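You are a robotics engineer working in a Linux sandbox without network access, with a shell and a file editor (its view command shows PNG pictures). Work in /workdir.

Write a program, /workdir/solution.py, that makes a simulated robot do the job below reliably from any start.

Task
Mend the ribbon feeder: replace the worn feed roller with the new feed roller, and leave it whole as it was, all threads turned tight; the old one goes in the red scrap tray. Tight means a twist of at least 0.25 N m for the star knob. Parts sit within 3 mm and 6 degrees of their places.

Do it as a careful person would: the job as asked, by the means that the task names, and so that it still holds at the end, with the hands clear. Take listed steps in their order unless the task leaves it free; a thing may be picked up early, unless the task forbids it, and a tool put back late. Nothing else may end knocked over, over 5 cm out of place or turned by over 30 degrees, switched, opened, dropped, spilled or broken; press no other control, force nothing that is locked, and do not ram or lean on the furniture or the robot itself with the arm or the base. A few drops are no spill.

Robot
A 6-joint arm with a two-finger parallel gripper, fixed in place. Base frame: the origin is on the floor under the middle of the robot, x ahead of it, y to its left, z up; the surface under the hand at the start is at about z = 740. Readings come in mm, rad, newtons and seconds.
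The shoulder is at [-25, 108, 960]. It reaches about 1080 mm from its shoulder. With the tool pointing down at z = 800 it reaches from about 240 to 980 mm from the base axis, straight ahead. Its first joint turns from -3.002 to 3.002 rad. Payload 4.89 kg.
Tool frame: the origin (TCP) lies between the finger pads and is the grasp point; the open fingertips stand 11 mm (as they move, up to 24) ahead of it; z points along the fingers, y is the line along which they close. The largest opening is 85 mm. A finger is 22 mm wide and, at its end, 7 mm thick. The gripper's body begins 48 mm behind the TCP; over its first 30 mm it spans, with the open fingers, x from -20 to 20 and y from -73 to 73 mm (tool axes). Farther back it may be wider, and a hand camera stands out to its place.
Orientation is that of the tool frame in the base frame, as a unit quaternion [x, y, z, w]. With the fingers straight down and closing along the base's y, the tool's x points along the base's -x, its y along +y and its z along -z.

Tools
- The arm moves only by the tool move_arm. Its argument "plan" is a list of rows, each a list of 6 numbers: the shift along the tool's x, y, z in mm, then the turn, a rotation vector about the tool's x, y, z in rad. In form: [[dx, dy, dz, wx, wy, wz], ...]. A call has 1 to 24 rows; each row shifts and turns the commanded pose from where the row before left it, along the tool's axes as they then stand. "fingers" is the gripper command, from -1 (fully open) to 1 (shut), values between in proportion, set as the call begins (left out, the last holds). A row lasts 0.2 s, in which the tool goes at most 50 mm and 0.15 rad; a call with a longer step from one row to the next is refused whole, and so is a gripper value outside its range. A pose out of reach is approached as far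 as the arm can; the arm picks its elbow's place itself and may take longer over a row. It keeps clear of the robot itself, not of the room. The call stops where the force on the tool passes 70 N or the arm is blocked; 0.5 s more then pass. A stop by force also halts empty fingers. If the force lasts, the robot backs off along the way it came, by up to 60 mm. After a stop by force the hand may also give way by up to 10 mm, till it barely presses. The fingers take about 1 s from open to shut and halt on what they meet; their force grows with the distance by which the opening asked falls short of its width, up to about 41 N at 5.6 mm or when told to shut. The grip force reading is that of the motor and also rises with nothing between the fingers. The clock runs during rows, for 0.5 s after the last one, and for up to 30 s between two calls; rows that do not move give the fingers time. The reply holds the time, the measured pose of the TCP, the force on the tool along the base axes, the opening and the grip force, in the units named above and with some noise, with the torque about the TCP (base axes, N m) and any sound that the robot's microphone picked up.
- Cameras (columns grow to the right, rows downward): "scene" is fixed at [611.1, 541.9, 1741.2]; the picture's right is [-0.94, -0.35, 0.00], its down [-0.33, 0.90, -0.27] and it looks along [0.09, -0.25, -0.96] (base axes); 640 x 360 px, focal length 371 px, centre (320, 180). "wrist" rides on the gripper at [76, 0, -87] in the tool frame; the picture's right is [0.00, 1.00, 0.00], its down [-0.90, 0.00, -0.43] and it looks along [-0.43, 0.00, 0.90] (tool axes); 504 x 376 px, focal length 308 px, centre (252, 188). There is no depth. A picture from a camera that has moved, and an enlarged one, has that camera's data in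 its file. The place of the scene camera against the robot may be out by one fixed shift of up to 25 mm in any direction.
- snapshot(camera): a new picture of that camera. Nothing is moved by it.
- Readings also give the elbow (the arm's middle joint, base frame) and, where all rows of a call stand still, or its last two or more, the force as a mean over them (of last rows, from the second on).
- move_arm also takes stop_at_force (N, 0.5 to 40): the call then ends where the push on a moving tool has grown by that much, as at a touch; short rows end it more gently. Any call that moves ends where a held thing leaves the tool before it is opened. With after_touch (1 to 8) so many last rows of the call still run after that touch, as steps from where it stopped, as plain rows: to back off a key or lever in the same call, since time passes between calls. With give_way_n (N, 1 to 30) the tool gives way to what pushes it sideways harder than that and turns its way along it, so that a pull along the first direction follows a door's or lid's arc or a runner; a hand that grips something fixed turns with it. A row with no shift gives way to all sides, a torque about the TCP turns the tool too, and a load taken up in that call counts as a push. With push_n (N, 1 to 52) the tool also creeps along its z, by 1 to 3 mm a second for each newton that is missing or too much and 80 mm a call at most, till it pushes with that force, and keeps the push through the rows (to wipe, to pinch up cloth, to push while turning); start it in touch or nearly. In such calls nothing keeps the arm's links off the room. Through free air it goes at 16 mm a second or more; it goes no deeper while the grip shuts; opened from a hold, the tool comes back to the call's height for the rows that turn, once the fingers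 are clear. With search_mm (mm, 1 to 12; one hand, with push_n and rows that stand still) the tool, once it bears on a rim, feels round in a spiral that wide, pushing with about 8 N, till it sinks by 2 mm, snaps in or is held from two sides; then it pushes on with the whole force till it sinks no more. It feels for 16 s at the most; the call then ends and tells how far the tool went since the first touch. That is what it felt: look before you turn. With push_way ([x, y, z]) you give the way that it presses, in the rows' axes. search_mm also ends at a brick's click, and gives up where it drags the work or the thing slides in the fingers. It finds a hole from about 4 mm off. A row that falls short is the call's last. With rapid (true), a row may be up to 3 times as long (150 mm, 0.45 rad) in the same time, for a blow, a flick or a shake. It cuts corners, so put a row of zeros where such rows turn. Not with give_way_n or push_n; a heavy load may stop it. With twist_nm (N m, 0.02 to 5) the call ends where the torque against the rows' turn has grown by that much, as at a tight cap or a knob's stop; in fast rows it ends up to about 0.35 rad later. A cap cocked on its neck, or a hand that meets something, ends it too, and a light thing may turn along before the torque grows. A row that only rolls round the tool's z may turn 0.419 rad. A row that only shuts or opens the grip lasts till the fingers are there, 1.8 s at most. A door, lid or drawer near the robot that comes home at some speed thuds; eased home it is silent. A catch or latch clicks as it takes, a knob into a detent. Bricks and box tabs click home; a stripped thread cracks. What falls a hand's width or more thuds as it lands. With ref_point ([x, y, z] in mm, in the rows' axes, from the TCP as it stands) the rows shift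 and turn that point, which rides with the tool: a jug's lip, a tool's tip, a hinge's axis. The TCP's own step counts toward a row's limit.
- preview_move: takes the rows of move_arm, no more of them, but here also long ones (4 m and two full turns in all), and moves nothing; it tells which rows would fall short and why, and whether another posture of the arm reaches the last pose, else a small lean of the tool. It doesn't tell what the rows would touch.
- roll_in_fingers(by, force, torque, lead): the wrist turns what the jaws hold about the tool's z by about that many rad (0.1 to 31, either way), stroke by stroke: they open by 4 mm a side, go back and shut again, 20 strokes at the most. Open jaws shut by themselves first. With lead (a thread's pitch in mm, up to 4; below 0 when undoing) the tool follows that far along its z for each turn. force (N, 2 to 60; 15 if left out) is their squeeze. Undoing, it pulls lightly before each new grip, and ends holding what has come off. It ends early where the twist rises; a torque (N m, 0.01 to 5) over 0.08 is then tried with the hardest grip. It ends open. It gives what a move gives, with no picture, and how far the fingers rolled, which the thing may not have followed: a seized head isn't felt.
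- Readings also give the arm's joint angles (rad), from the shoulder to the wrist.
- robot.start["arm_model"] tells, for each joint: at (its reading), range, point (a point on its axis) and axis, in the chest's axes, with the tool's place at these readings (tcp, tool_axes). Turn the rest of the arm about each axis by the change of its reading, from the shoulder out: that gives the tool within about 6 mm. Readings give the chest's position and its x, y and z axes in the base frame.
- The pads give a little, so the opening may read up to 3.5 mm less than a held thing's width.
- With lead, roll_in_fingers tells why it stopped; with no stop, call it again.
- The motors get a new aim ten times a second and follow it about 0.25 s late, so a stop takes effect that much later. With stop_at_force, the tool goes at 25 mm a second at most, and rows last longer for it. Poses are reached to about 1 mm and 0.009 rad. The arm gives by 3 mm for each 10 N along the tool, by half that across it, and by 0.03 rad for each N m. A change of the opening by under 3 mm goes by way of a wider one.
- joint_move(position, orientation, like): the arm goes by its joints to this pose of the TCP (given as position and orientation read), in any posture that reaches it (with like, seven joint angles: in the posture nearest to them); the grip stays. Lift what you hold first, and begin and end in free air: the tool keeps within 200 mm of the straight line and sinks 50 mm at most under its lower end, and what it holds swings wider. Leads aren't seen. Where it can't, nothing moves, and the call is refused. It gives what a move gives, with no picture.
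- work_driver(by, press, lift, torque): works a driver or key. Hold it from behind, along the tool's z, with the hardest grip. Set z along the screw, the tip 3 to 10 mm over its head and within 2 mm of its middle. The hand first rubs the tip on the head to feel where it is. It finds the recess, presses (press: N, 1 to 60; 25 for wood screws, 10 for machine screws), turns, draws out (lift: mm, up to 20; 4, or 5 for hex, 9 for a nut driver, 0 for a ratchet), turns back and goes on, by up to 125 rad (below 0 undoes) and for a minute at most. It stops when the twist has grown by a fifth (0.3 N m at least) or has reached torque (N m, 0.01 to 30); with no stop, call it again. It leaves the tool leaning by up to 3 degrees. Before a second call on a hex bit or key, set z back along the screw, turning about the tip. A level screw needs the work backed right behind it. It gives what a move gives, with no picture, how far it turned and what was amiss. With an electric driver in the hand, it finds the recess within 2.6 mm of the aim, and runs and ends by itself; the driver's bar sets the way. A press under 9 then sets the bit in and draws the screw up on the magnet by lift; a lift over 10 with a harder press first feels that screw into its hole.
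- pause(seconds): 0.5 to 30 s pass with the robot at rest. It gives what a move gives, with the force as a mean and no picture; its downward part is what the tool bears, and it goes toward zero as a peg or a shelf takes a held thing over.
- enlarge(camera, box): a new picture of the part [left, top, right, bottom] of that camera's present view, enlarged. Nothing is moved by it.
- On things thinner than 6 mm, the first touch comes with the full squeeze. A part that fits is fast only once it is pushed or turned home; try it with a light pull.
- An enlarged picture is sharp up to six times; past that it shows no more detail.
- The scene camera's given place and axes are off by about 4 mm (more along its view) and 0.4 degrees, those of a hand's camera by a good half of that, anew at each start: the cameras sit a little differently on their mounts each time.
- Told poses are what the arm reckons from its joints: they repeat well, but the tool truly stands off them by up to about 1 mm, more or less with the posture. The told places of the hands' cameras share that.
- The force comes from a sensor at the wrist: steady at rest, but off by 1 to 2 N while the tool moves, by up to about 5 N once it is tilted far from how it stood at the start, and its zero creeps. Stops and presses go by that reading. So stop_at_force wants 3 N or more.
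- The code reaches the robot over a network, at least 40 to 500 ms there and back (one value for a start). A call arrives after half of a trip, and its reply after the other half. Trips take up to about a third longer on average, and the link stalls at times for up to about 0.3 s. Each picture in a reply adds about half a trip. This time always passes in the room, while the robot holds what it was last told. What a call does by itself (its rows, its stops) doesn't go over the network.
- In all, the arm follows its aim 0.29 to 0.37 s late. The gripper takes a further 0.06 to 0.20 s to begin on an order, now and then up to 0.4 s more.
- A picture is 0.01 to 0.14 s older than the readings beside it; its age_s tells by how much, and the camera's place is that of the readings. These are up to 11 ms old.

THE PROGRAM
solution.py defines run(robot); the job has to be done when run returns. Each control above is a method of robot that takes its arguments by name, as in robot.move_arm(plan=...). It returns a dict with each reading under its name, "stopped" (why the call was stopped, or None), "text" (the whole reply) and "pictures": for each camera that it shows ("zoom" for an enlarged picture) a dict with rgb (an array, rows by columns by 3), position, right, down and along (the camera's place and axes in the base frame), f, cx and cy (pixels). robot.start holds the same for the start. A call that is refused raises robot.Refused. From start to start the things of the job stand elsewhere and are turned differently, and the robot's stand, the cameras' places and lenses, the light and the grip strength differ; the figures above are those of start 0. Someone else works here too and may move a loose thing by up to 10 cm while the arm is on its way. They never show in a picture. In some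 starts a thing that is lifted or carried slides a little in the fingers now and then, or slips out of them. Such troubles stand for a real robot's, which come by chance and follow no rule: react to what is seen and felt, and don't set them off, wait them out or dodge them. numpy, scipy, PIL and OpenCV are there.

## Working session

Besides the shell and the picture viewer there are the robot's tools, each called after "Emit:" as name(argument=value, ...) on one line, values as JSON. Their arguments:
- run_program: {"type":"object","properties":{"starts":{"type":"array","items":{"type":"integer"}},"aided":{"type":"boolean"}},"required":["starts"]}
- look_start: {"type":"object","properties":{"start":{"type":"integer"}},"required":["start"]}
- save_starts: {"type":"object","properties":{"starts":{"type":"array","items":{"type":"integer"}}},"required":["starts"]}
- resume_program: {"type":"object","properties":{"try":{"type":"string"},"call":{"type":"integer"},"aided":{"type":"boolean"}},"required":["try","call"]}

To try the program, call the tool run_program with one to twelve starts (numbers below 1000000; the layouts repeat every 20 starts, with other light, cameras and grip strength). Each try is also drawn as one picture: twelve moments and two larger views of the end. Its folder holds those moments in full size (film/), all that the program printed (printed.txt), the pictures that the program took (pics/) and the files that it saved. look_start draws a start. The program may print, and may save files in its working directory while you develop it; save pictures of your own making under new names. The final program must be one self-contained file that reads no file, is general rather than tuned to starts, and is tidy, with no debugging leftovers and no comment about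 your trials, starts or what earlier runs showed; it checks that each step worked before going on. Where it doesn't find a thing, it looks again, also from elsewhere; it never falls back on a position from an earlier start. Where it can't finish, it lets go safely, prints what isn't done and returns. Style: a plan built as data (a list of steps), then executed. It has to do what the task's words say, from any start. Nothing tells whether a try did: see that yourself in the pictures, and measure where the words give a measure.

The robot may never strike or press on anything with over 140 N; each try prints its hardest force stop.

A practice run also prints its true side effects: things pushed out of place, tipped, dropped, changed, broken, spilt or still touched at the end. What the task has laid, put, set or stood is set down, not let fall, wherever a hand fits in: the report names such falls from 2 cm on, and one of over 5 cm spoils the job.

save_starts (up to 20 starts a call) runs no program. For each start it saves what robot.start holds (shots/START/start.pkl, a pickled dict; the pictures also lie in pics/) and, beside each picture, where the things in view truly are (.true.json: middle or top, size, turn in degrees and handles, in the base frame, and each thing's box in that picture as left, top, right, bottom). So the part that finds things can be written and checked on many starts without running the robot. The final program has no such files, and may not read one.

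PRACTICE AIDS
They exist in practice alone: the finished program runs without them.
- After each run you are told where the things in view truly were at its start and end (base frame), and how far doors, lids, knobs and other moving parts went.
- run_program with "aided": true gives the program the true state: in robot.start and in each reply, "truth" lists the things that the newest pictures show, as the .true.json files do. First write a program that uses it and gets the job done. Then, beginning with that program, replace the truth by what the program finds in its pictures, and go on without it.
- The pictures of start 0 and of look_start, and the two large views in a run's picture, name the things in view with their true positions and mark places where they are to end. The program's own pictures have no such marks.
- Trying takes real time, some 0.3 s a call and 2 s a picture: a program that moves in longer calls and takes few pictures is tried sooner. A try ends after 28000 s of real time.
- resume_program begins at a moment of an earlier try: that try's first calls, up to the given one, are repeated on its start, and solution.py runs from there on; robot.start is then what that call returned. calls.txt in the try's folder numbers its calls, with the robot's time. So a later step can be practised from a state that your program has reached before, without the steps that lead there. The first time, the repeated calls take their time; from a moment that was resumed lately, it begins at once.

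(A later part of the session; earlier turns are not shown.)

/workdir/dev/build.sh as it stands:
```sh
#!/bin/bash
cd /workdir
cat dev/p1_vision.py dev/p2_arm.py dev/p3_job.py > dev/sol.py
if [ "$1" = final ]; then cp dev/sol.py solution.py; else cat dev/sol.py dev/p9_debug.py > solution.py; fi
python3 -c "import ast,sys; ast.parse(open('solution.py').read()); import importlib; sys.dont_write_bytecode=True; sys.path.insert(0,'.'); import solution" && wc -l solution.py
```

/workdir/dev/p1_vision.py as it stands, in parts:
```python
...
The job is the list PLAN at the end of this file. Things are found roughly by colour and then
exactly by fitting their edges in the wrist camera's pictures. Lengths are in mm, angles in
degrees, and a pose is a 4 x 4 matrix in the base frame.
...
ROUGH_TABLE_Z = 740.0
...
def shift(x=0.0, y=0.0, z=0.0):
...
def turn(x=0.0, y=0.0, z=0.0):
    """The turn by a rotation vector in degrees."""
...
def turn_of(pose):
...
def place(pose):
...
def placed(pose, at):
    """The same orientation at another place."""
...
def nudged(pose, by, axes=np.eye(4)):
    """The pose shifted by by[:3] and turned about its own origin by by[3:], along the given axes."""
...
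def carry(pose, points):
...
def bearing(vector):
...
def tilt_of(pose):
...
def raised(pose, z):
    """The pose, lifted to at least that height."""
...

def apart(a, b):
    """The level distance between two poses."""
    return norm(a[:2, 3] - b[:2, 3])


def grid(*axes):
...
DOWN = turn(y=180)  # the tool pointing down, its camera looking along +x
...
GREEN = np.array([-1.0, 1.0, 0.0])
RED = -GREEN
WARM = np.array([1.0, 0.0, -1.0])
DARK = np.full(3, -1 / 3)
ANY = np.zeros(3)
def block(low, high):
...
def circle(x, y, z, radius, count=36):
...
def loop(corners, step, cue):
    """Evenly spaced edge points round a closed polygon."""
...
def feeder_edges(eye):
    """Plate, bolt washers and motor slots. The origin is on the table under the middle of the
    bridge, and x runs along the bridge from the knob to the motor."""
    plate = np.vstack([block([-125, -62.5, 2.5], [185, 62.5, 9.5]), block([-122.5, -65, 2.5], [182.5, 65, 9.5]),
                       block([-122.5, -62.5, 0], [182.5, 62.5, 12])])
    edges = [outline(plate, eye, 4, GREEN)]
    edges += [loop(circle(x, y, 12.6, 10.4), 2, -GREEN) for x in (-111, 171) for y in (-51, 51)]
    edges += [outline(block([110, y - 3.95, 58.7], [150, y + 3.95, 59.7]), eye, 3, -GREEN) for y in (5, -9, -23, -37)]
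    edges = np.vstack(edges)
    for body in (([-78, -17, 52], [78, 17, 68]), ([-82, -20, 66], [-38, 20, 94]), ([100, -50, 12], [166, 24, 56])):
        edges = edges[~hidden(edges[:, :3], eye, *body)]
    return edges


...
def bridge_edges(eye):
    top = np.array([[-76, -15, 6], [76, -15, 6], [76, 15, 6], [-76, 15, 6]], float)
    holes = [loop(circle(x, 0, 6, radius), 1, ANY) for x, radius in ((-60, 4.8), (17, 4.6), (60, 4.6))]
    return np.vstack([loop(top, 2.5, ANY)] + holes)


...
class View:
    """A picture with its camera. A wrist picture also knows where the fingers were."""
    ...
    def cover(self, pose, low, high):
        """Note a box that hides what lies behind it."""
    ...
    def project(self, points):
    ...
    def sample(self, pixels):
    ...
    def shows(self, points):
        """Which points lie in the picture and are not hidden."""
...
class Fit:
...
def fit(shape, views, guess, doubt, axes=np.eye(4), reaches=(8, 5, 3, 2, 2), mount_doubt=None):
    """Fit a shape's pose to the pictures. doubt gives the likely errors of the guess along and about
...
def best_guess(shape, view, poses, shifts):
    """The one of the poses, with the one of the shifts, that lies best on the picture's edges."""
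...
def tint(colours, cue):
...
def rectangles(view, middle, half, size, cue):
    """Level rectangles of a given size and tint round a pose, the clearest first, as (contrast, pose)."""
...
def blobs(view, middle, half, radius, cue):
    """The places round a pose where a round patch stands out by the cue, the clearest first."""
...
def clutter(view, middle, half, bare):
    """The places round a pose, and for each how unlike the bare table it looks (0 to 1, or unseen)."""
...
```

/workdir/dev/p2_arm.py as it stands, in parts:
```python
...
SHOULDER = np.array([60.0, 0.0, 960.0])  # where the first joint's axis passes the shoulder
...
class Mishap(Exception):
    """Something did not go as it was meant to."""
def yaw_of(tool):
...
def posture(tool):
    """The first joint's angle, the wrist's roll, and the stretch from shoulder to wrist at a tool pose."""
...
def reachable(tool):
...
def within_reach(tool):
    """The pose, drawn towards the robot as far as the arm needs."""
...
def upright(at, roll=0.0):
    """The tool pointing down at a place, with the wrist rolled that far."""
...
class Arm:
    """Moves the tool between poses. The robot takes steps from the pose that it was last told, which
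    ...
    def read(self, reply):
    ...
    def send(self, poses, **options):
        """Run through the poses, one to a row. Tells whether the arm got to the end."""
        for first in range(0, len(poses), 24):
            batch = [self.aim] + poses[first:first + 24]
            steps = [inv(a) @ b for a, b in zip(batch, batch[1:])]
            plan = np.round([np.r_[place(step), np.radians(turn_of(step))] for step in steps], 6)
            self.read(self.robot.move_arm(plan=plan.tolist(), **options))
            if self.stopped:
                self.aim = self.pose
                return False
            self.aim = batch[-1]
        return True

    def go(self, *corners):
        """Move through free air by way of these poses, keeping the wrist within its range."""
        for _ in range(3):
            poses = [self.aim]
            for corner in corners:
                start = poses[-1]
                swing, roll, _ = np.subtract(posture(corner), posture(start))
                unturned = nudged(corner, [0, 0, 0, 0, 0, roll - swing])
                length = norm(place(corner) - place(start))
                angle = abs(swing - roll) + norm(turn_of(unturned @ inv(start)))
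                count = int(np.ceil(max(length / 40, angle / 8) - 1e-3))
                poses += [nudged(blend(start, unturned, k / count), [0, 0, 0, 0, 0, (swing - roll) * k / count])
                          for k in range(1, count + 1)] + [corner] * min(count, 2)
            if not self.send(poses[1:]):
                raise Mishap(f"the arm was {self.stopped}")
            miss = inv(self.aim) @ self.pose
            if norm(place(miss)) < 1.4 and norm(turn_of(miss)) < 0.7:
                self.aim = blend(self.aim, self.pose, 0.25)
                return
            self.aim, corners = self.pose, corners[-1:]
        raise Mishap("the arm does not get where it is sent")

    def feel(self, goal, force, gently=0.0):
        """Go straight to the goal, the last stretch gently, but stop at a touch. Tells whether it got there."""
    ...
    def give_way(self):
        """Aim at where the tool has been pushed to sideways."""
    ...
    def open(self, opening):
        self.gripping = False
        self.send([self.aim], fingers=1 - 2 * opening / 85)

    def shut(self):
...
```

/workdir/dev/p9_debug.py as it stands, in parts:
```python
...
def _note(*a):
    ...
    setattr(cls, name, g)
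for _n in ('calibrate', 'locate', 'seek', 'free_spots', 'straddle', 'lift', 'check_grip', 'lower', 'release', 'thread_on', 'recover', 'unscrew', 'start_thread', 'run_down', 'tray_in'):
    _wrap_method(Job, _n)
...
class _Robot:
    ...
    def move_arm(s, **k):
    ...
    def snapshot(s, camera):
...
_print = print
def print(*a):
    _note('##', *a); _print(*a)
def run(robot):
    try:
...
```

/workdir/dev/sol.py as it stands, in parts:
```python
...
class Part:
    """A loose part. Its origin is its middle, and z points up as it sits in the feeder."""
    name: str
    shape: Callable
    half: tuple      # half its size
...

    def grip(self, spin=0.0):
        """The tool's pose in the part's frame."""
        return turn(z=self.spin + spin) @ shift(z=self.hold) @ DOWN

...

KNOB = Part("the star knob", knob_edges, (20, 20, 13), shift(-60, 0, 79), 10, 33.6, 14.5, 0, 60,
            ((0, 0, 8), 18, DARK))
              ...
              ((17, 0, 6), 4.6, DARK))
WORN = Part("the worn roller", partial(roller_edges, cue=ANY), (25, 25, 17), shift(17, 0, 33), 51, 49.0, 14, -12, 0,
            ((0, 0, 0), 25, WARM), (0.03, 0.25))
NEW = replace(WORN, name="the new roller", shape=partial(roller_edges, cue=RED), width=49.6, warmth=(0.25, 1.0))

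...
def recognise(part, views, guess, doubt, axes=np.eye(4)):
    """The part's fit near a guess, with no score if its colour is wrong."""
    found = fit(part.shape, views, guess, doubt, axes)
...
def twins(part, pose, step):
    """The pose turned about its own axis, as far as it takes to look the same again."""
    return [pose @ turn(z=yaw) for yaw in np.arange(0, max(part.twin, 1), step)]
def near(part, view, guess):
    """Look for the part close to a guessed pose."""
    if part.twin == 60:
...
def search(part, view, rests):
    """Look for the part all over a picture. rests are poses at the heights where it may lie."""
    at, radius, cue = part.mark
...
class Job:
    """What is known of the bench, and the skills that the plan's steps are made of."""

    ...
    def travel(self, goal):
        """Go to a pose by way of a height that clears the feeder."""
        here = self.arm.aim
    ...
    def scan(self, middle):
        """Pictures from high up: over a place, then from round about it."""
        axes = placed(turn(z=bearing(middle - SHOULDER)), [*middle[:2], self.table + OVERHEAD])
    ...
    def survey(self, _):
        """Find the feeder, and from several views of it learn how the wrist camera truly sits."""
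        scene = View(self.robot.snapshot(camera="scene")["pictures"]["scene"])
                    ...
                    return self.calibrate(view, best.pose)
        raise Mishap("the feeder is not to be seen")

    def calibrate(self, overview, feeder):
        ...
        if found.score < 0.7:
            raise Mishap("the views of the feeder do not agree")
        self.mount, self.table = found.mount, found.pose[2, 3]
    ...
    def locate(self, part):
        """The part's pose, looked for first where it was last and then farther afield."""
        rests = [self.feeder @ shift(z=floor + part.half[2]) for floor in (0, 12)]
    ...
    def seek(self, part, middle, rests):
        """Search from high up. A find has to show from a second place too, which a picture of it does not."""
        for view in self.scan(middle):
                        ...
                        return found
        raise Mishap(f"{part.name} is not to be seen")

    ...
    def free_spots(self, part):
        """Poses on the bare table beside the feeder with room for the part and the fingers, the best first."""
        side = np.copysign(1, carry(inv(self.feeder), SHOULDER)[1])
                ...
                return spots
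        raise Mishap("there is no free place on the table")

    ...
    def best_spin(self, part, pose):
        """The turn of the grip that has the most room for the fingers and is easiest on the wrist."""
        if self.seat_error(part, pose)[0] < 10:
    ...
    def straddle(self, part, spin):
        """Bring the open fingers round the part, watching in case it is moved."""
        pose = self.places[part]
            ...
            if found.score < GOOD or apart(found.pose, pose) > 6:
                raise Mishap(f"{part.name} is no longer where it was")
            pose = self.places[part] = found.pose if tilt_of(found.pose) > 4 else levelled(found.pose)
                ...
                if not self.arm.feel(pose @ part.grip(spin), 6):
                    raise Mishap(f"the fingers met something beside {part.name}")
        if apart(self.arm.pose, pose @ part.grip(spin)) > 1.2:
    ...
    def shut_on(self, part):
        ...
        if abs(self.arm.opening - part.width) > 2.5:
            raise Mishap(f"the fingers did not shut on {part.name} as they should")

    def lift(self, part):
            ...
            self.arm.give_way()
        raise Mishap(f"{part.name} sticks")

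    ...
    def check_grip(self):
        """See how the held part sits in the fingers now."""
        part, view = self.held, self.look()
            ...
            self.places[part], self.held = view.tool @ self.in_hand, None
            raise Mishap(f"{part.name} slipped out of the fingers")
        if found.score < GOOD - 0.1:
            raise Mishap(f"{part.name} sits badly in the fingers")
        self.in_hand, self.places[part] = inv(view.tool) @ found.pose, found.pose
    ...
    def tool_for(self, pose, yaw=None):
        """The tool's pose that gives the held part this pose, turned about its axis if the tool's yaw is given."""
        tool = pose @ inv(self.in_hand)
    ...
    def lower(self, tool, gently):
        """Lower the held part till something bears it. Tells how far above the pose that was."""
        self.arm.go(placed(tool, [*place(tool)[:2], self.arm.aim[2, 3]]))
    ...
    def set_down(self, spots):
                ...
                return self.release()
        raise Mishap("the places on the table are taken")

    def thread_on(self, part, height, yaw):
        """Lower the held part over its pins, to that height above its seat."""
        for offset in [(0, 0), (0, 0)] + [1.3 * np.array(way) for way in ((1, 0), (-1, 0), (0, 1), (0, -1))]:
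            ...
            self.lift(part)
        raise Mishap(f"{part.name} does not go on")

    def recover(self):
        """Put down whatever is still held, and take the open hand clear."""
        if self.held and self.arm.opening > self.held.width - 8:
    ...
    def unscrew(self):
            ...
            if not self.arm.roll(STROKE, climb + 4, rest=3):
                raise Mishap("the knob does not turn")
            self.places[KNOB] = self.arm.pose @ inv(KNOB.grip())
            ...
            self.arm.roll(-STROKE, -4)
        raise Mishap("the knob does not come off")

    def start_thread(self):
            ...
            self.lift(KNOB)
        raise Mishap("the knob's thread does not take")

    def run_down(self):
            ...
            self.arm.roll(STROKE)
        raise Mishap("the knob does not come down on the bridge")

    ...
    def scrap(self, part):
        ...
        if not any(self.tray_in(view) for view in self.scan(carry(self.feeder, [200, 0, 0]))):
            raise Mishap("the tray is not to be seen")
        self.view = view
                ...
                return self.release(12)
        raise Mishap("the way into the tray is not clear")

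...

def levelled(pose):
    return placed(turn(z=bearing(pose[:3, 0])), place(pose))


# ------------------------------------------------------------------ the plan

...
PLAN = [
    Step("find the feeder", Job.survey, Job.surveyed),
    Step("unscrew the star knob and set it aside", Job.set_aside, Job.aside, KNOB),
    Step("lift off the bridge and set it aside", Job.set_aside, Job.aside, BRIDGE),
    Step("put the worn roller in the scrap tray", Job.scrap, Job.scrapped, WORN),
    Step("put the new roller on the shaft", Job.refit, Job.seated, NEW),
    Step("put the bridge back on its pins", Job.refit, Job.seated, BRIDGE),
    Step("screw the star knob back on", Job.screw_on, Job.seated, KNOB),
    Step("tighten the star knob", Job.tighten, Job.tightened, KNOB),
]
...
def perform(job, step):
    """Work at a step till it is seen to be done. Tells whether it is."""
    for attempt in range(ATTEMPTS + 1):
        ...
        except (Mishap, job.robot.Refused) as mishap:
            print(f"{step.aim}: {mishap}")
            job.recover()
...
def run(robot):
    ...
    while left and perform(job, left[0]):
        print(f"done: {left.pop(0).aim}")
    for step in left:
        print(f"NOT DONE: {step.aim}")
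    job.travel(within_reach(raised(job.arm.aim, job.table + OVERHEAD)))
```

View /tmp/s.png

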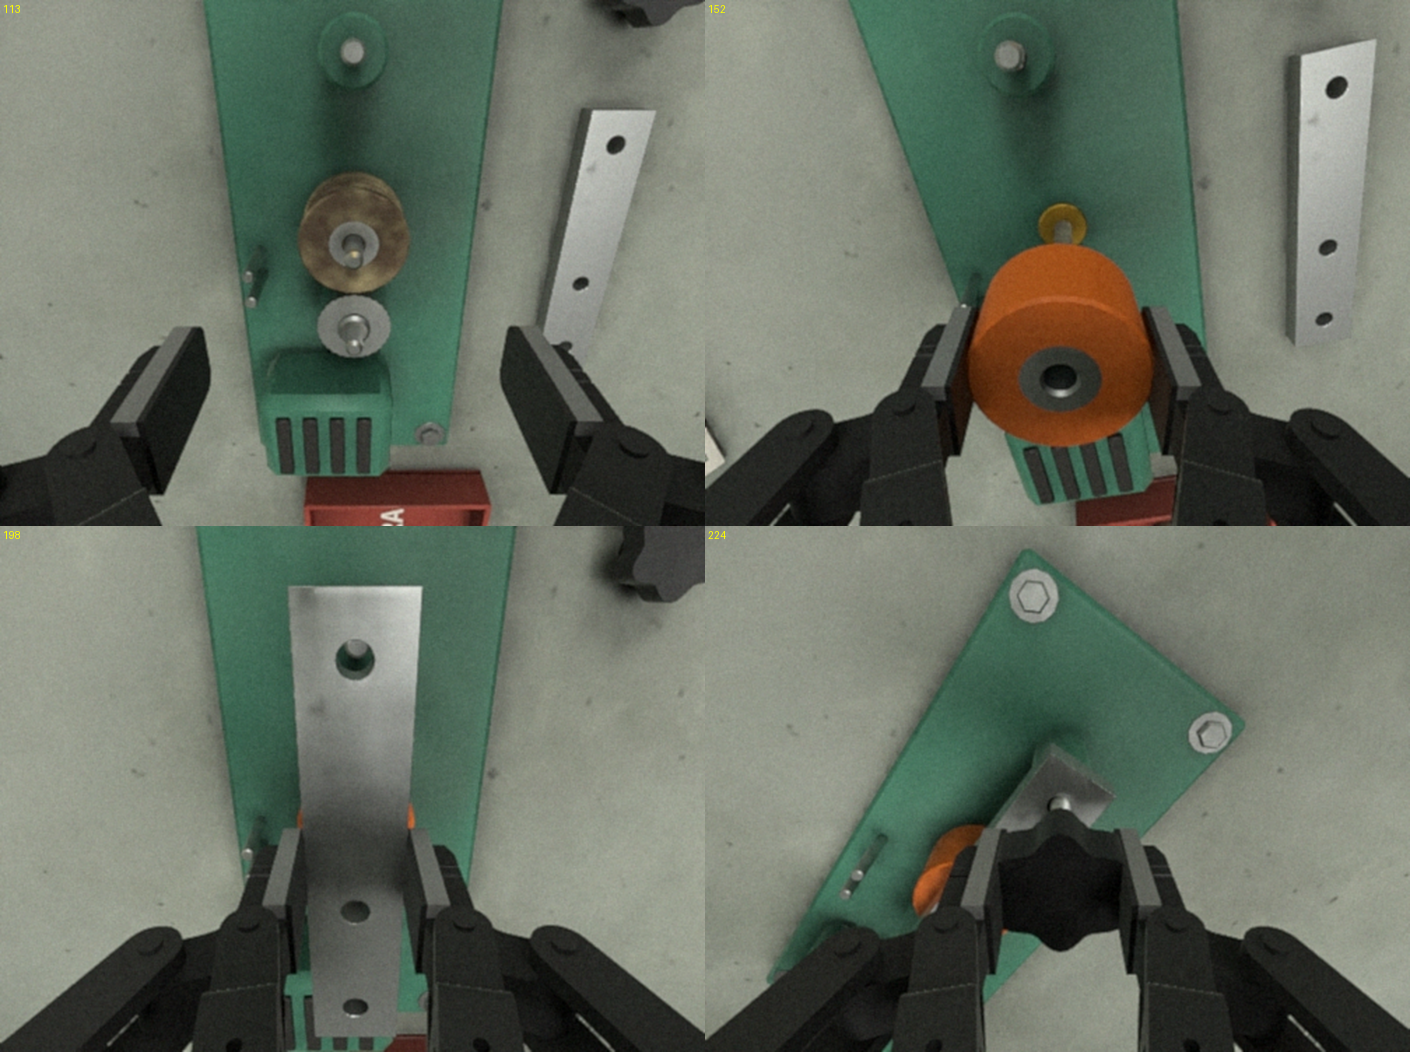

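```bash
cd /workdir && python3 - <<'EOF'
s=open('dev/p2_arm.py').read()
old=s[s.index("        for first in range(0, len(poses), 24):"):s.index("    def go(")]
s=s.replace(old,'''        for first in range(0, len(poses), 24):
            plan, aim = [], self.aim
            for pose in poses[first:first + 24]:
                step = inv(aim) @ pose
                along, about = place(step).round(1), np.radians(turn_of(step)).round(3)  # the robot's resolution
                plan.append([*along.tolist(), *about.tolist()])
                aim = aim @ shift(*along) @ turn(*np.degrees(about))
            self.read(self.robot.move_arm(plan=plan, **options))
            self.aim = self.pose if self.stopped else aim
            if self.stopped:
                return False
        return True

''')
s=s.replace("count = int(np.ceil(max(length / 40, angle / 8) - 1e-3))","count = int(np.ceil(max(length / 40, angle / 8) - 0.007))")
s=s.replace('''        self.gripping = False
        self.send([self.aim], fingers=1 - 2 * opening / 85)''','''        if self.gripping or abs(self.opening - opening) > 3:
            self.send([self.aim], fingers=1 - 2 * min(opening, 85) / 85)
        self.gripping = False''')
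open('dev/p2_arm.py','w').write(s)

s=open('dev/p1_vision.py').read()
s=s.replace("((-60, 4.8), (17, 4.6), (60, 4.6))","((-60, 4.8), (16.7, 4.6), (60.1, 4.6))")
s=s.replace('''def apart(a, b):''','''def levelled(pose):
    return placed(turn(z=bearing(pose[:3, 0])), place(pose))


def apart(a, b):''')
open('dev/p1_vision.py','w').write(s)
EOF
cat > dev/p3_job.py <<'EOF'


# ------------------------------------------------------------------ the parts

@dataclass(frozen=True, eq=False)
class Part:
    """A loose part. Its origin is its middle, and z points up as it sits in the feeder."""
    name: str
    shape: Callable
    half: tuple   # half its size
    seat: tuple   # its place in the feeder
    rise: float   # how far above its seat it leaves its pins
    push: float   # the force that takes it over their chamfers, N
    width: float  # across the grip
    hold: float   # the TCP's height above its middle
    spin: float   # the tool's yaw against it
    twin: float   # the turn after which it looks the same; 0 if it is round
    mark: tuple   # a patch to spot it by: place, radius and cue
    warmth: tuple = (-1.0, 1.0)  # the range of its face's tint, from blue to red

    def grip(self, spin=0.0):
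        """The tool's pose in the part's frame."""
        return turn(z=self.spin + spin) @ shift(z=self.hold) @ DOWN

    def box(self, margin):
        return -np.array(self.half) - margin, np.array(self.half) + margin


KNOB = Part("the star knob", knob_edges, half=(20, 20, 13), seat=(-60, 0, 79), rise=10, push=6,
            width=33.6, hold=14.5, spin=0, twin=60, mark=((0, 0, 8), 18, DARK))
BRIDGE = Part("the bridge", bridge_edges, half=(76, 15, 6), seat=(0, 0, 60), rise=22, push=6,
              width=30.0, hold=20.5, spin=0, twin=360, mark=((16.7, 0, 6), 4.6, DARK))
WORN = Part("the worn roller", partial(roller_edges, cue=ANY), half=(25, 25, 17), seat=(16.6, 0, 33), rise=51, push=10,
            width=49.3, hold=14, spin=-12, twin=0, mark=((0, 0, 0), 25, WARM), warmth=(0.03, 0.25))
NEW = replace(WORN, name="the new roller", shape=partial(roller_edges, cue=RED), warmth=(0.25, 1.0))

LEAD_IN = 7.4     # the knob's height above its seat where the thread begins
STROKE = 240.0    # of the wrist on the knob: a whole number of lobes
CLIMB = 1.25 * STROKE / 360  # of the knob in one stroke
TIGHT = 0.55      # N m, well above the twist asked for
GOOD = 0.6        # the score from which a fit counts
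CARRY, CRUISE, OVERHEAD = 120.0, 135.0, 320.0  # heights of the TCP above the table


def recognise(part, views, guess, doubt, axes=np.eye(4)):
    """The part's fit near a guess, with no score if its colour is wrong."""
    found = fit(part.shape, views, guess, doubt, axes)
    face = views[0].sample(views[0].project(carry(found.pose, circle(0, 0, part.half[2], 14)))[None])
    return found if part.warmth[0] < np.median(tint(face, WARM)) < part.warmth[1] else Fit(found.pose, 0.0)


def twins(part, pose, step):
    """The pose turned about its own axis, as far as it takes to look the same again."""
    return [pose @ turn(z=yaw) for yaw in np.arange(0, max(part.twin, 1), step)]


def near(part, view, guess):
    """Look for the part close to a guessed pose."""
    if part.twin == 60:
        guess = best_guess(part.shape, view, twins(part, guess, 10), grid([-2, 0, 2], [-2, 0, 2], [0]))
    return recognise(part, [view], guess, [3, 3, 2, 1.5, 1.5, 4 if part.twin else 0.01])


def search(part, view, rests):
    """Look for the part all over a picture. rests are poses at the heights where it may lie."""
    at, radius, cue = part.mark
    eye, fits = place(view.camera), []
    middle = shift(*place(view.tool)[:2], carry(rests[0], at)[2])
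    spread = np.linspace(-0.8 * radius, 0.8 * radius, 9 if radius > 10 else 3)
    for blob in blobs(view, middle, 450, radius, cue)[:10]:
        for rest in rests:
            spot = eye + (blob - eye) * (carry(rest, at)[2] - eye[2]) / (blob[2] - eye[2])
            poses = [placed(pose, spot) @ shift(*-np.array(at)) for pose in twins(part, rest, 6)]
            guess = best_guess(part.shape, view, poses, grid(spread, spread, [0]))
            fits.append(recognise(part, [view], guess, [4, 4, 1.5, 1, 1, 4 if part.twin else 0.01]))
    return sorted((found for found in fits if found.score > GOOD), key=lambda found: -found.score)


# ------------------------------------------------------------------ the job

class Job:
    """What is known of the bench, and the skills that the plan's steps are made of."""

    def __init__(self, robot):
        self.robot, self.arm = robot, Arm(robot)
        self.table = ROUGH_TABLE_Z
        self.mount = np.zeros(6)
        self.scene = self.feeder = self.tray = self.bare = None
        self.view = None      # the newest picture
        self.sighting = None  # the picture in which a part was last found
        self.places = {}      # where each part was last seen or put
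        self.seats = {}       # where the parts were seen to sit before they were taken off
        self.spots = []       # free places on the table
        self.held = self.in_hand = None
        self.tight = False

    # ---- getting about and looking

    def travel(self, goal):
        """Go to a pose by way of a height that clears the feeder."""
        here = self.arm.aim
        low = self.table + (CARRY if self.held else CRUISE)
        high = max(here[2, 3], goal[2, 3], low)
        self.arm.go(raised(here, low), within_reach(raised(here, high)), within_reach(raised(goal, high)),
                    raised(goal, low), goal)

    def look(self, goal=None):
        if goal is not None:
            self.travel(goal)
        picture = self.robot.snapshot(camera="wrist")["pictures"]["wrist"]
        self.view = View(picture, self.mount, self.arm.pose, self.arm.opening)
        return self.view

    def scan(self, middle):
        """Pictures from high up: over a place, then from round about it."""
        axes = placed(turn(z=bearing(middle - SHOULDER)), [*middle[:2], self.table + OVERHEAD])
        for offset in sorted(grid([0, -200, 200], [0, -300, 300], [0]), key=norm):
            goal = within_reach(upright(carry(axes, offset)))
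            if reachable(goal):
                self.travel(goal)
                self.arm.open(85)
                yield self.look()

    def scan_for(self, size, cue):
        """Pictures from high up, beginning where the scene camera shows such a rectangle."""
        for _, pose in rectangles(self.scene, shift(500, 0, self.table + 20), 950, size, cue)[:1]:
            yield from self.scan(place(pose))
        yield from self.scan(np.array([600.0, 0.0, self.table]))

    def survey(self, _):
        """Find the feeder, and from several views of it learn how the wrist camera truly sits."""
        self.scene = View(self.robot.snapshot(camera="scene")["pictures"]["scene"])
        for view in self.scan_for((310, 130), GREEN):
            plates = rectangles(view, shift(*place(view.tool)[:2], self.table + 12), 450, (310, 130), GREEN)
            fits = [fit(feeder_edges, [view], plate @ turn(z=flip) @ shift(-30, 0, -12), [8, 8, 4, .3, .3, 3],
                        reaches=(10, 6, 4, 3, 2)) for _, plate in plates[:2] for flip in (0, 180)]
            best = max(fits, key=lambda found: found.score, default=None)
            if best and best.score > 0.75:
                return self.calibrate(view, best.pose)
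        raise Mishap("the feeder is not to be seen")

    def calibrate(self, overview, feeder):
        middle = carry(feeder, [30, 0, 12])
        views = [overview]
        for roll, lean, back in ((0, 0, 0), (0, -15, -10), (90, 20, 25), (-90, 20, 25)):
            views.append(self.look(within_reach(upright(middle, roll) @ turn(y=lean) @ shift(back, 0, -165))))
        found = fit(feeder_edges, views, feeder, [5, 5, 5, .15, .15, 2], mount_doubt=[2.5] * 3 + [0.3] * 3)
        if found.score < 0.7:
            raise Mishap("the views of the feeder do not agree")
        self.feeder, self.mount, self.table = levelled(found.pose), found.mount, found.pose[2, 3]
        border = carry(self.feeder, loop(block([-150, -90, 0], [210, 90, 0])[[0, 2, 6, 4]], 5, ANY)[:, :3])
        self.bare = np.median(overview.sample(overview.project(border[overview.shows(border)])[None])[0], axis=0)
        self.places = {part: self.seat_of(part) for part in (KNOB, BRIDGE, WORN)}

    def seat_of(self, part):
        return self.seats.get(part.seat, self.feeder @ shift(*part.seat))

    def close_look(self, part, pose):
        """The part's fit in a picture from above a pose."""
        at = [*place(pose)[:2], max(self.table + CRUISE, pose[2, 3] + 75)]
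        roll = posture(placed(self.arm.aim, at))[1]
        return near(part, self.look(within_reach(upright(at, np.clip(roll, -150, 150)))), pose)

    def locate(self, part):
        """The part's pose, looked for first where it was last and then farther afield."""
        rests = [self.feeder @ shift(z=floor + part.half[2]) for floor in (0, 12)]
        rests += [shift(z=height) @ self.seat_of(part) for height in (0, part.rise)]
        last = self.places.get(part)
        fits = [] if last is None else [self.close_look(part, last)]
        if fits and fits[0].score < GOOD:
            fits = [self.close_look(part, found.pose) for found in search(part, self.view, rests)[:1]]
        if not fits or fits[0].score < GOOD:
            fits = [self.seek(part, place(self.feeder if last is None else last), rests)]
        self.places[part], self.sighting = fits[0].pose, self.view
        return fits[0].pose

    def seek(self, part, middle, rests):
        """Search from high up. A find has to show from a second place too, which a picture of it does not."""
        for view in self.scan(middle):
            for found in search(part, view, rests)[:2]:
                side = np.copysign(90, carry(inv(view.tool), place(found.pose))[1])
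                second = self.look(within_reach(view.tool @ shift(y=side)))
                found = recognise(part, [view, second], found.pose, [4, 4, 6, 1, 1, 3 if part.twin else 0.01])
                if found.score > GOOD and abs(found.pose[2, 3] - self.table - 55) < 55:
                    found = self.close_look(part, found.pose)
                    if found.score < GOOD:
                        found = (search(part, self.view, rests) + [found])[0]
                    if found.score > GOOD:
                        return found
        raise Mishap(f"{part.name} is not to be seen")

    def tray_in(self, view):
        middle = shift(*place(view.tool)[:2], self.table + 25)
        guesses = [pose @ shift(z=-25) for _, pose in rectangles(view, middle, 450, (130, 130), RED)[:2]]
        for guess in ([] if self.tray is None else [self.tray]) + guesses:
            found = fit(tray_edges, [view], guess, [6, 6, .3, .1, .1, 3], reaches=(10, 6, 4, 3, 2))
            if found.score > GOOD:
                self.tray = found.pose
                return True
        return False

    def free_spots(self, part):
        """Poses on the bare table beside the feeder with room for the part and the fingers, the best first."""
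        side = np.copysign(1, carry(inv(self.feeder), SHOULDER)[1])
        best = self.feeder @ shift(part.seat[0] * 2 + 30, side * 125)
        room = (2 * ((part.half[0] + 30) // 3) + 1, 2 * 17 + 1)
        for view in self.scan(place(best)):
            places, marks = clutter(view, best, 240, self.bare)
            crowded = cv2.blur(np.nan_to_num(marks, nan=1.0), room, borderType=cv2.BORDER_REPLICATE) > 0.003
            cost = np.where(crowded, np.inf, norm(places - place(best), axis=2))
            spots = []
            while len(spots) < 3 and cost.min() < 200:
                at = places[np.unravel_index(cost.argmin(), cost.shape)]
                cost[norm(places - at, axis=2) < 80] = np.inf
                if reachable(upright([*at[:2], self.table + CRUISE])):
                    spots.append(placed(self.feeder, at))
            if spots:
                return spots
        raise Mishap("there is no free place on the table")

    # ---- what the steps check

    def surveyed(self, _):
        return self.feeder is not None

    def on_seat(self, part, pose, height=0.0):
        """Whether a pose is that of the part on its seat, or that high above it."""
        error = inv(shift(z=height) @ self.seat_of(part)) @ pose
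        return norm(place(error)) < 2.5 and (norm(turn_of(error)) if part.twin == 360 else tilt_of(error)) < 4

    def on_stud(self, pose):
        return any(self.on_seat(KNOB, pose, height) for height in np.linspace(0, LEAD_IN - 1, 5))

    def seated(self, part):
        return self.on_seat(part, self.locate(part))

    def aside(self, part):
        corners = carry(inv(self.feeder) @ self.locate(part), block(*part.box(0)))
        return (corners.max(0)[:2] < [-125, -65]).any() or (corners.min(0)[:2] > [185, 65]).any()

    def scrapped(self, part):
        pose = self.locate(part)
        return self.tray is not None and (abs(place(inv(self.tray) @ pose)) < 40).all()

    def tightened(self, part):
        return self.seated(part) and self.tight

    # ---- taking hold

    def best_spin(self, part, pose):
        """The turn of the grip that has the most room for the fingers and is easiest on the wrist."""
        if apart(pose, self.seat_of(part)) < 10:
            spins = np.array([0, 180]) + (0 if part.twin else bearing(self.feeder[:3, 0]) - bearing(pose[:3, 0]))
            places, marks = np.zeros((0, 3)), np.zeros(0)
        else:
            spins = range(0, 360, min(part.twin or 10, 180))
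            self.sighting.cover(pose, *part.box(3))
            places, marks = clutter(self.sighting, shift(*place(pose)[:2], self.table), 120, self.bare)
            places, marks = places.reshape(-1, 3), np.nan_to_num(marks.ravel())

        def cost(spin):
            tool = pose @ part.grip(spin)
            x, y, _ = carry(inv(tool), places).T
            fingers = (abs(x) < 18) & (abs(y) < part.width / 2 + 32)
            camera = (abs(x - 85) < 30) & (abs(y) < 45)
            awkward = abs(posture(tool)[1]) / 90 + (2 if part.twin == 360 and spin else 0)
            return marks @ (fingers * 0.5 + camera * 0.005) + awkward + 1000 * (not reachable(tool))

        return min(spins, key=cost)

    def straddle(self, part, spin):
        """Bring the open fingers round the part, watching in case it is moved."""
        pose = self.places[part]
        above = shift(z=-part.half[2] - 30 + part.hold)
        self.arm.open(part.width + 20)
        self.travel(pose @ part.grip(spin) @ above)
        for descend in (True, False):
            found = recognise(part, [self.look()], pose, [3, 3, 1, 1, 1, 3 if part.twin else 0.01])
            if found.score < GOOD or apart(found.pose, pose) > 6:
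                raise Mishap(f"{part.name} is no longer where it was")
            pose = self.places[part] = found.pose if tilt_of(found.pose) > 4 else levelled(found.pose)
            tool = pose @ part.grip(spin)
            if apart(self.arm.pose, tool @ above if descend else tool) > 1.3:
                self.arm.go(tool @ above if descend else tool)
            if descend and not self.arm.feel(tool, 6):
                raise Mishap(f"the fingers met something beside {part.name}")
        if self.on_seat(part, pose):
            self.seats.setdefault(part.seat, pose)

    def shut_on(self, part):
        self.arm.shut()
        if abs(self.arm.opening - part.width) > 2.5:
            raise Mishap(f"the fingers did not shut on {part.name} as they should")

    def lift(self):
        """Draw the held part straight up to carrying height."""
        for _ in range(4):
            free = self.arm.feel(raised(shift(z=3) @ self.arm.aim, self.table + CARRY), 12)
            self.check_grip()
            if free:
                return
            self.arm.give_way()
        part, self.held = self.held, None
        raise Mishap(f"{part.name} sticks")

    def pick_up(self, part):
        self.straddle(part, self.best_spin(part, self.places[part]))
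        self.shut_on(part)
        self.held, self.in_hand = part, inv(self.arm.pose) @ self.places[part]
        self.lift()

    def check_grip(self):
        """See how the held part sits in the fingers now."""
        part, view = self.held, self.look()
        guess = self.places[part] = view.tool @ self.in_hand
        if self.arm.opening < part.width - 8:
            raise Mishap(f"{part.name} slipped out of the fingers")
        doubt = [3, 1, 3, 1, 4, 1.5 if part.twin else 0.01]
        found = fit(part.shape, [view], guess, doubt, view.tool)
        if found.score < GOOD + 0.1:
            poses = [nudged(guess, [0, 0, sunk, 0, pivot, 0], view.tool)
                     for sunk in range(-6, 19, 3) for pivot in range(-30, 31, 5)]
            guess = best_guess(part.shape, view, poses, np.outer(np.arange(-14, 14.1, 1), view.tool[:3, 0]))
            found = max(found, fit(part.shape, [view], guess, doubt, view.tool), key=lambda other: other.score)
        if found.score < GOOD - 0.1:
            raise Mishap(f"{part.name} sits badly in the fingers")
        self.in_hand, self.places[part] = inv(view.tool) @ found.pose, found.pose
        view.cover(found.pose, *part.box(1.5))

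    # ---- putting down

    def tool_for(self, pose, yaw=None):
        """The tool's pose that gives the held part this pose, turned about its axis if the tool's yaw is given."""
        tool = pose @ inv(self.in_hand)
        return tool if yaw is None else pose @ turn(z=yaw - yaw_of(tool)) @ inv(self.in_hand)

    def carry_over(self, pose, yaw=None):
        self.travel(raised(self.tool_for(pose, yaw), self.table + CARRY))
        self.check_grip()

    def lower(self, tool, gently=6.0, force=4.5):
        """Lower the held part till something bears it. Tells how far above the pose that was."""
        self.arm.go(placed(tool, [*place(tool)[:2], self.arm.aim[2, 3]]))
        short = np.inf
        for _ in range(8):
            self.arm.feel(placed(self.arm.aim, [*place(self.arm.aim)[:2], tool[2, 3] - 6]), force, gently + 6)
            before, short = short, self.arm.pose[2, 3] - tool[2, 3]
            if short < 1.2 or short > before - 0.4:
                break
            self.arm.give_way()
        return short

    def let_go(self, slack=18):
        """Open the fingers and take them straight up."""
        if self.held:
            self.places[self.held], self.held = self.arm.pose @ self.in_hand, None
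        if self.arm.gripping:
            self.arm.open(self.arm.opening + slack)
        self.arm.go(raised(self.arm.aim, self.table + CRUISE))

    def set_down(self):
        for spot in self.spots:
            pose = spot @ shift(z=self.held.half[2])
            yaw = None if self.held is BRIDGE else yaw_of(self.arm.aim)
            self.carry_over(pose, yaw)
            if self.lower(self.tool_for(pose, yaw)) < 4:
                return self.let_go()
        raise Mishap("the places on the table are taken")

    def thread_on(self, height, yaw):
        """Lower the held part over its pins, to that height above its seat."""
        part = self.held
        self.carry_over(self.seat_of(part), yaw)
        for offset in 1.2 * np.array([(0, 0), (0, 0), (1, 0), (-1, 0), (0, 1), (0, -1)]):
            tool = self.tool_for(self.seat_of(part) @ shift(*offset, height), yaw)
            if self.lower(tool, part.rise - height + 4, part.push) < 1.4:
                self.check_grip()
                if self.on_seat(part, self.places[part], height):
                    return
            self.lift()
        raise Mishap(f"{part.name} does not go on")

    def recover(self):
        """Put down whatever is still held, and take the open hand clear."""
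        if self.held and self.arm.opening > self.held.width - 8:
            self.set_down()
        self.let_go()

    # ---- the knob

    def straddle_knob(self, roll):
        """Bring the fingers round two flats of the knob, with the wrist's roll near that angle."""
        pose = self.places[KNOB]
        self.straddle(KNOB, min(range(0, 360, 60), key=lambda spin: abs(posture(pose @ KNOB.grip(spin))[1] - roll)))

    def unscrew(self):
        """Turn the knob stroke by stroke under a light pull, till the pull is gone."""
        self.straddle_knob(STROKE / 2)
        for _ in range(16):
            unloaded = self.arm.load
            self.shut_on(KNOB)
            if not self.arm.roll(STROKE, CLIMB + 4, rest=3):
                raise Mishap("the knob does not turn")
            self.places[KNOB] = self.arm.pose @ inv(KNOB.grip())
            if self.arm.load > unloaded - 3.5:
                self.held, self.in_hand = KNOB, inv(KNOB.grip())
                return self.lift()
            self.arm.open(KNOB.width + 16)
            self.arm.roll(-STROKE, -4)
        raise Mishap("the knob does not come off")

    def start_thread(self):
        """Set the held knob on the stud and turn it, till a light pull no longer lifts it."""
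        for _ in range(3):
            unloaded = self.arm.load
            self.thread_on(LEAD_IN, yaw_of(upright(place(self.seat_of(KNOB)), -STROKE / 2)))
            self.arm.send([shift(z=-1.5) @ self.arm.aim])
            self.arm.roll(-STROKE, -CLIMB)
            self.arm.send([placed(self.arm.aim, [*place(self.arm.aim)[:2], self.arm.pose[2, 3] + 4.5])] * 4)
            if self.arm.load < unloaded - 4:
                self.arm.send([shift(z=-4.5) @ self.arm.aim])
                return self.let_go()
            self.lift()
        raise Mishap("the knob's thread does not take")

    def run_down(self):
        """Turn the knob stroke by stroke till it comes down on the bridge."""
        self.straddle_knob(-STROKE / 2)
        for _ in range(14):
            self.shut_on(KNOB)
            free = self.arm.roll(-STROKE, -CLIMB, twist_nm=0.12)
            self.places[KNOB] = self.arm.pose @ inv(KNOB.grip())
            if not free:
                return self.let_go()
            self.arm.open(KNOB.width + 16)
            self.arm.roll(STROKE)
        raise Mishap("the knob does not come down on the bridge")

    # ---- the steps

    def set_aside(self, part):
        self.spots = self.free_spots(part)
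        if part is KNOB and self.on_stud(self.places[part]):
            self.unscrew()
        else:
            self.pick_up(part)
        self.set_down()

    def scrap(self, part):
        if not any(self.tray_in(view) for view in self.scan_for((130, 130), RED)):
            raise Mishap("the tray is not to be seen")
        self.pick_up(part)
        for _ in range(3):
            tray = self.tray
            tools = [tray @ turn(z=quarter) @ shift(-back, 0, 4 + part.half[2]) @ part.grip(-part.spin)
                     for back in (0, 12, 24) for quarter in (0, 90, 180, 270)]
            tool = min(tools, key=lambda tool: (not reachable(raised(tool, self.table + CRUISE)),
                                                round(apart(tool, tray)), norm(turn_of(inv(self.arm.aim) @ tool))))
            pose = tool @ inv(part.grip())
            self.carry_over(pose, yaw_of(tool))
            if not self.tray_in(self.view):
                break
            if apart(tray, self.tray) < 6 and self.lower(self.tool_for(pose, yaw_of(tool))) < 4:
                return self.let_go(12)
        raise Mishap("the way into the tray is not clear")

    def refit(self, part):
        self.pick_up(part)
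        seat = self.seat_of(part)
        self.thread_on(0, None if part is BRIDGE else yaw_of(seat @ part.grip(self.best_spin(part, seat))))
        self.let_go()

    def screw_on(self, part):
        if not self.on_stud(self.places[part]):
            self.pick_up(part)
            self.start_thread()
            if not self.on_stud(self.locate(part)):
                raise Mishap("the knob is not on the stud")
        self.run_down()

    def tighten(self, part):
        """Turn the knob on in small steps, till two readings running show the twist."""
        self.straddle_knob(-STROKE / 2)
        slack, twists = self.arm.twist, [0.0, 0.0]
        self.shut_on(part)
        while min(twists[-2:]) < TIGHT and self.arm.opening < part.width + 1.5 and reachable(self.arm.aim):
            self.arm.roll(-3 if max(twists[-2:]) > 0.1 else -6, rest=0)
            twists.append(self.arm.twist - slack)
        self.tight = max(map(min, zip(twists, twists[1:]))) > 0.4
        self.let_go()


# ------------------------------------------------------------------ the plan

@dataclass(frozen=True)
class Step:
    aim: str
    act: Callable
    done: Callable
    part: Part = None


PLAN = [
    Step("find the feeder", Job.survey, Job.surveyed),
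    Step("unscrew the star knob and set it aside", Job.set_aside, Job.aside, KNOB),
    Step("lift off the bridge and set it aside", Job.set_aside, Job.aside, BRIDGE),
    Step("put the worn roller in the scrap tray", Job.scrap, Job.scrapped, WORN),
    Step("put the new roller on the shaft", Job.refit, Job.seated, NEW),
    Step("put the bridge back on its pins", Job.refit, Job.seated, BRIDGE),
    Step("screw the star knob back on", Job.screw_on, Job.seated, KNOB),
    Step("tighten the star knob", Job.tighten, Job.tightened, KNOB),
]
ATTEMPTS = 6


def perform(job, step):
    """Work at a step till it is seen to be done. Tells whether it is."""
    for attempt in range(ATTEMPTS + 1):
        try:
            if step.done(job, step.part):
                return True
            if attempt < ATTEMPTS:
                step.act(job, step.part)
        except (Mishap, job.robot.Refused) as mishap:
            print(f"{step.aim}: {mishap}")
            job.recover()
    return False


def run(robot):
    job = Job(robot)
    left = list(PLAN)
    while left and perform(job, left[0]):
        print(f"done: {left.pop(0).aim}")
    for step in left:
        print(f"NOT DONE: {step.aim}")
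    job.travel(within_reach(raised(job.arm.aim, job.table + OVERHEAD)))
EOF
python3 - <<'EOF'
s=open('/workdir/dev/p9_debug.py').read()
s=s.replace("'release', ","'let_go', ")
s=s.replace("    _note('##', *a); _print(*a)","    _note('##', *a)\n    if not str(a[0]).startswith('done: ') or 'tighten' in a[0]: _print(*a)")
open('/workdir/dev/p9_debug.py','w').write(s)
EOF
dev/build.sh
```

```text
1125 solution.py
```

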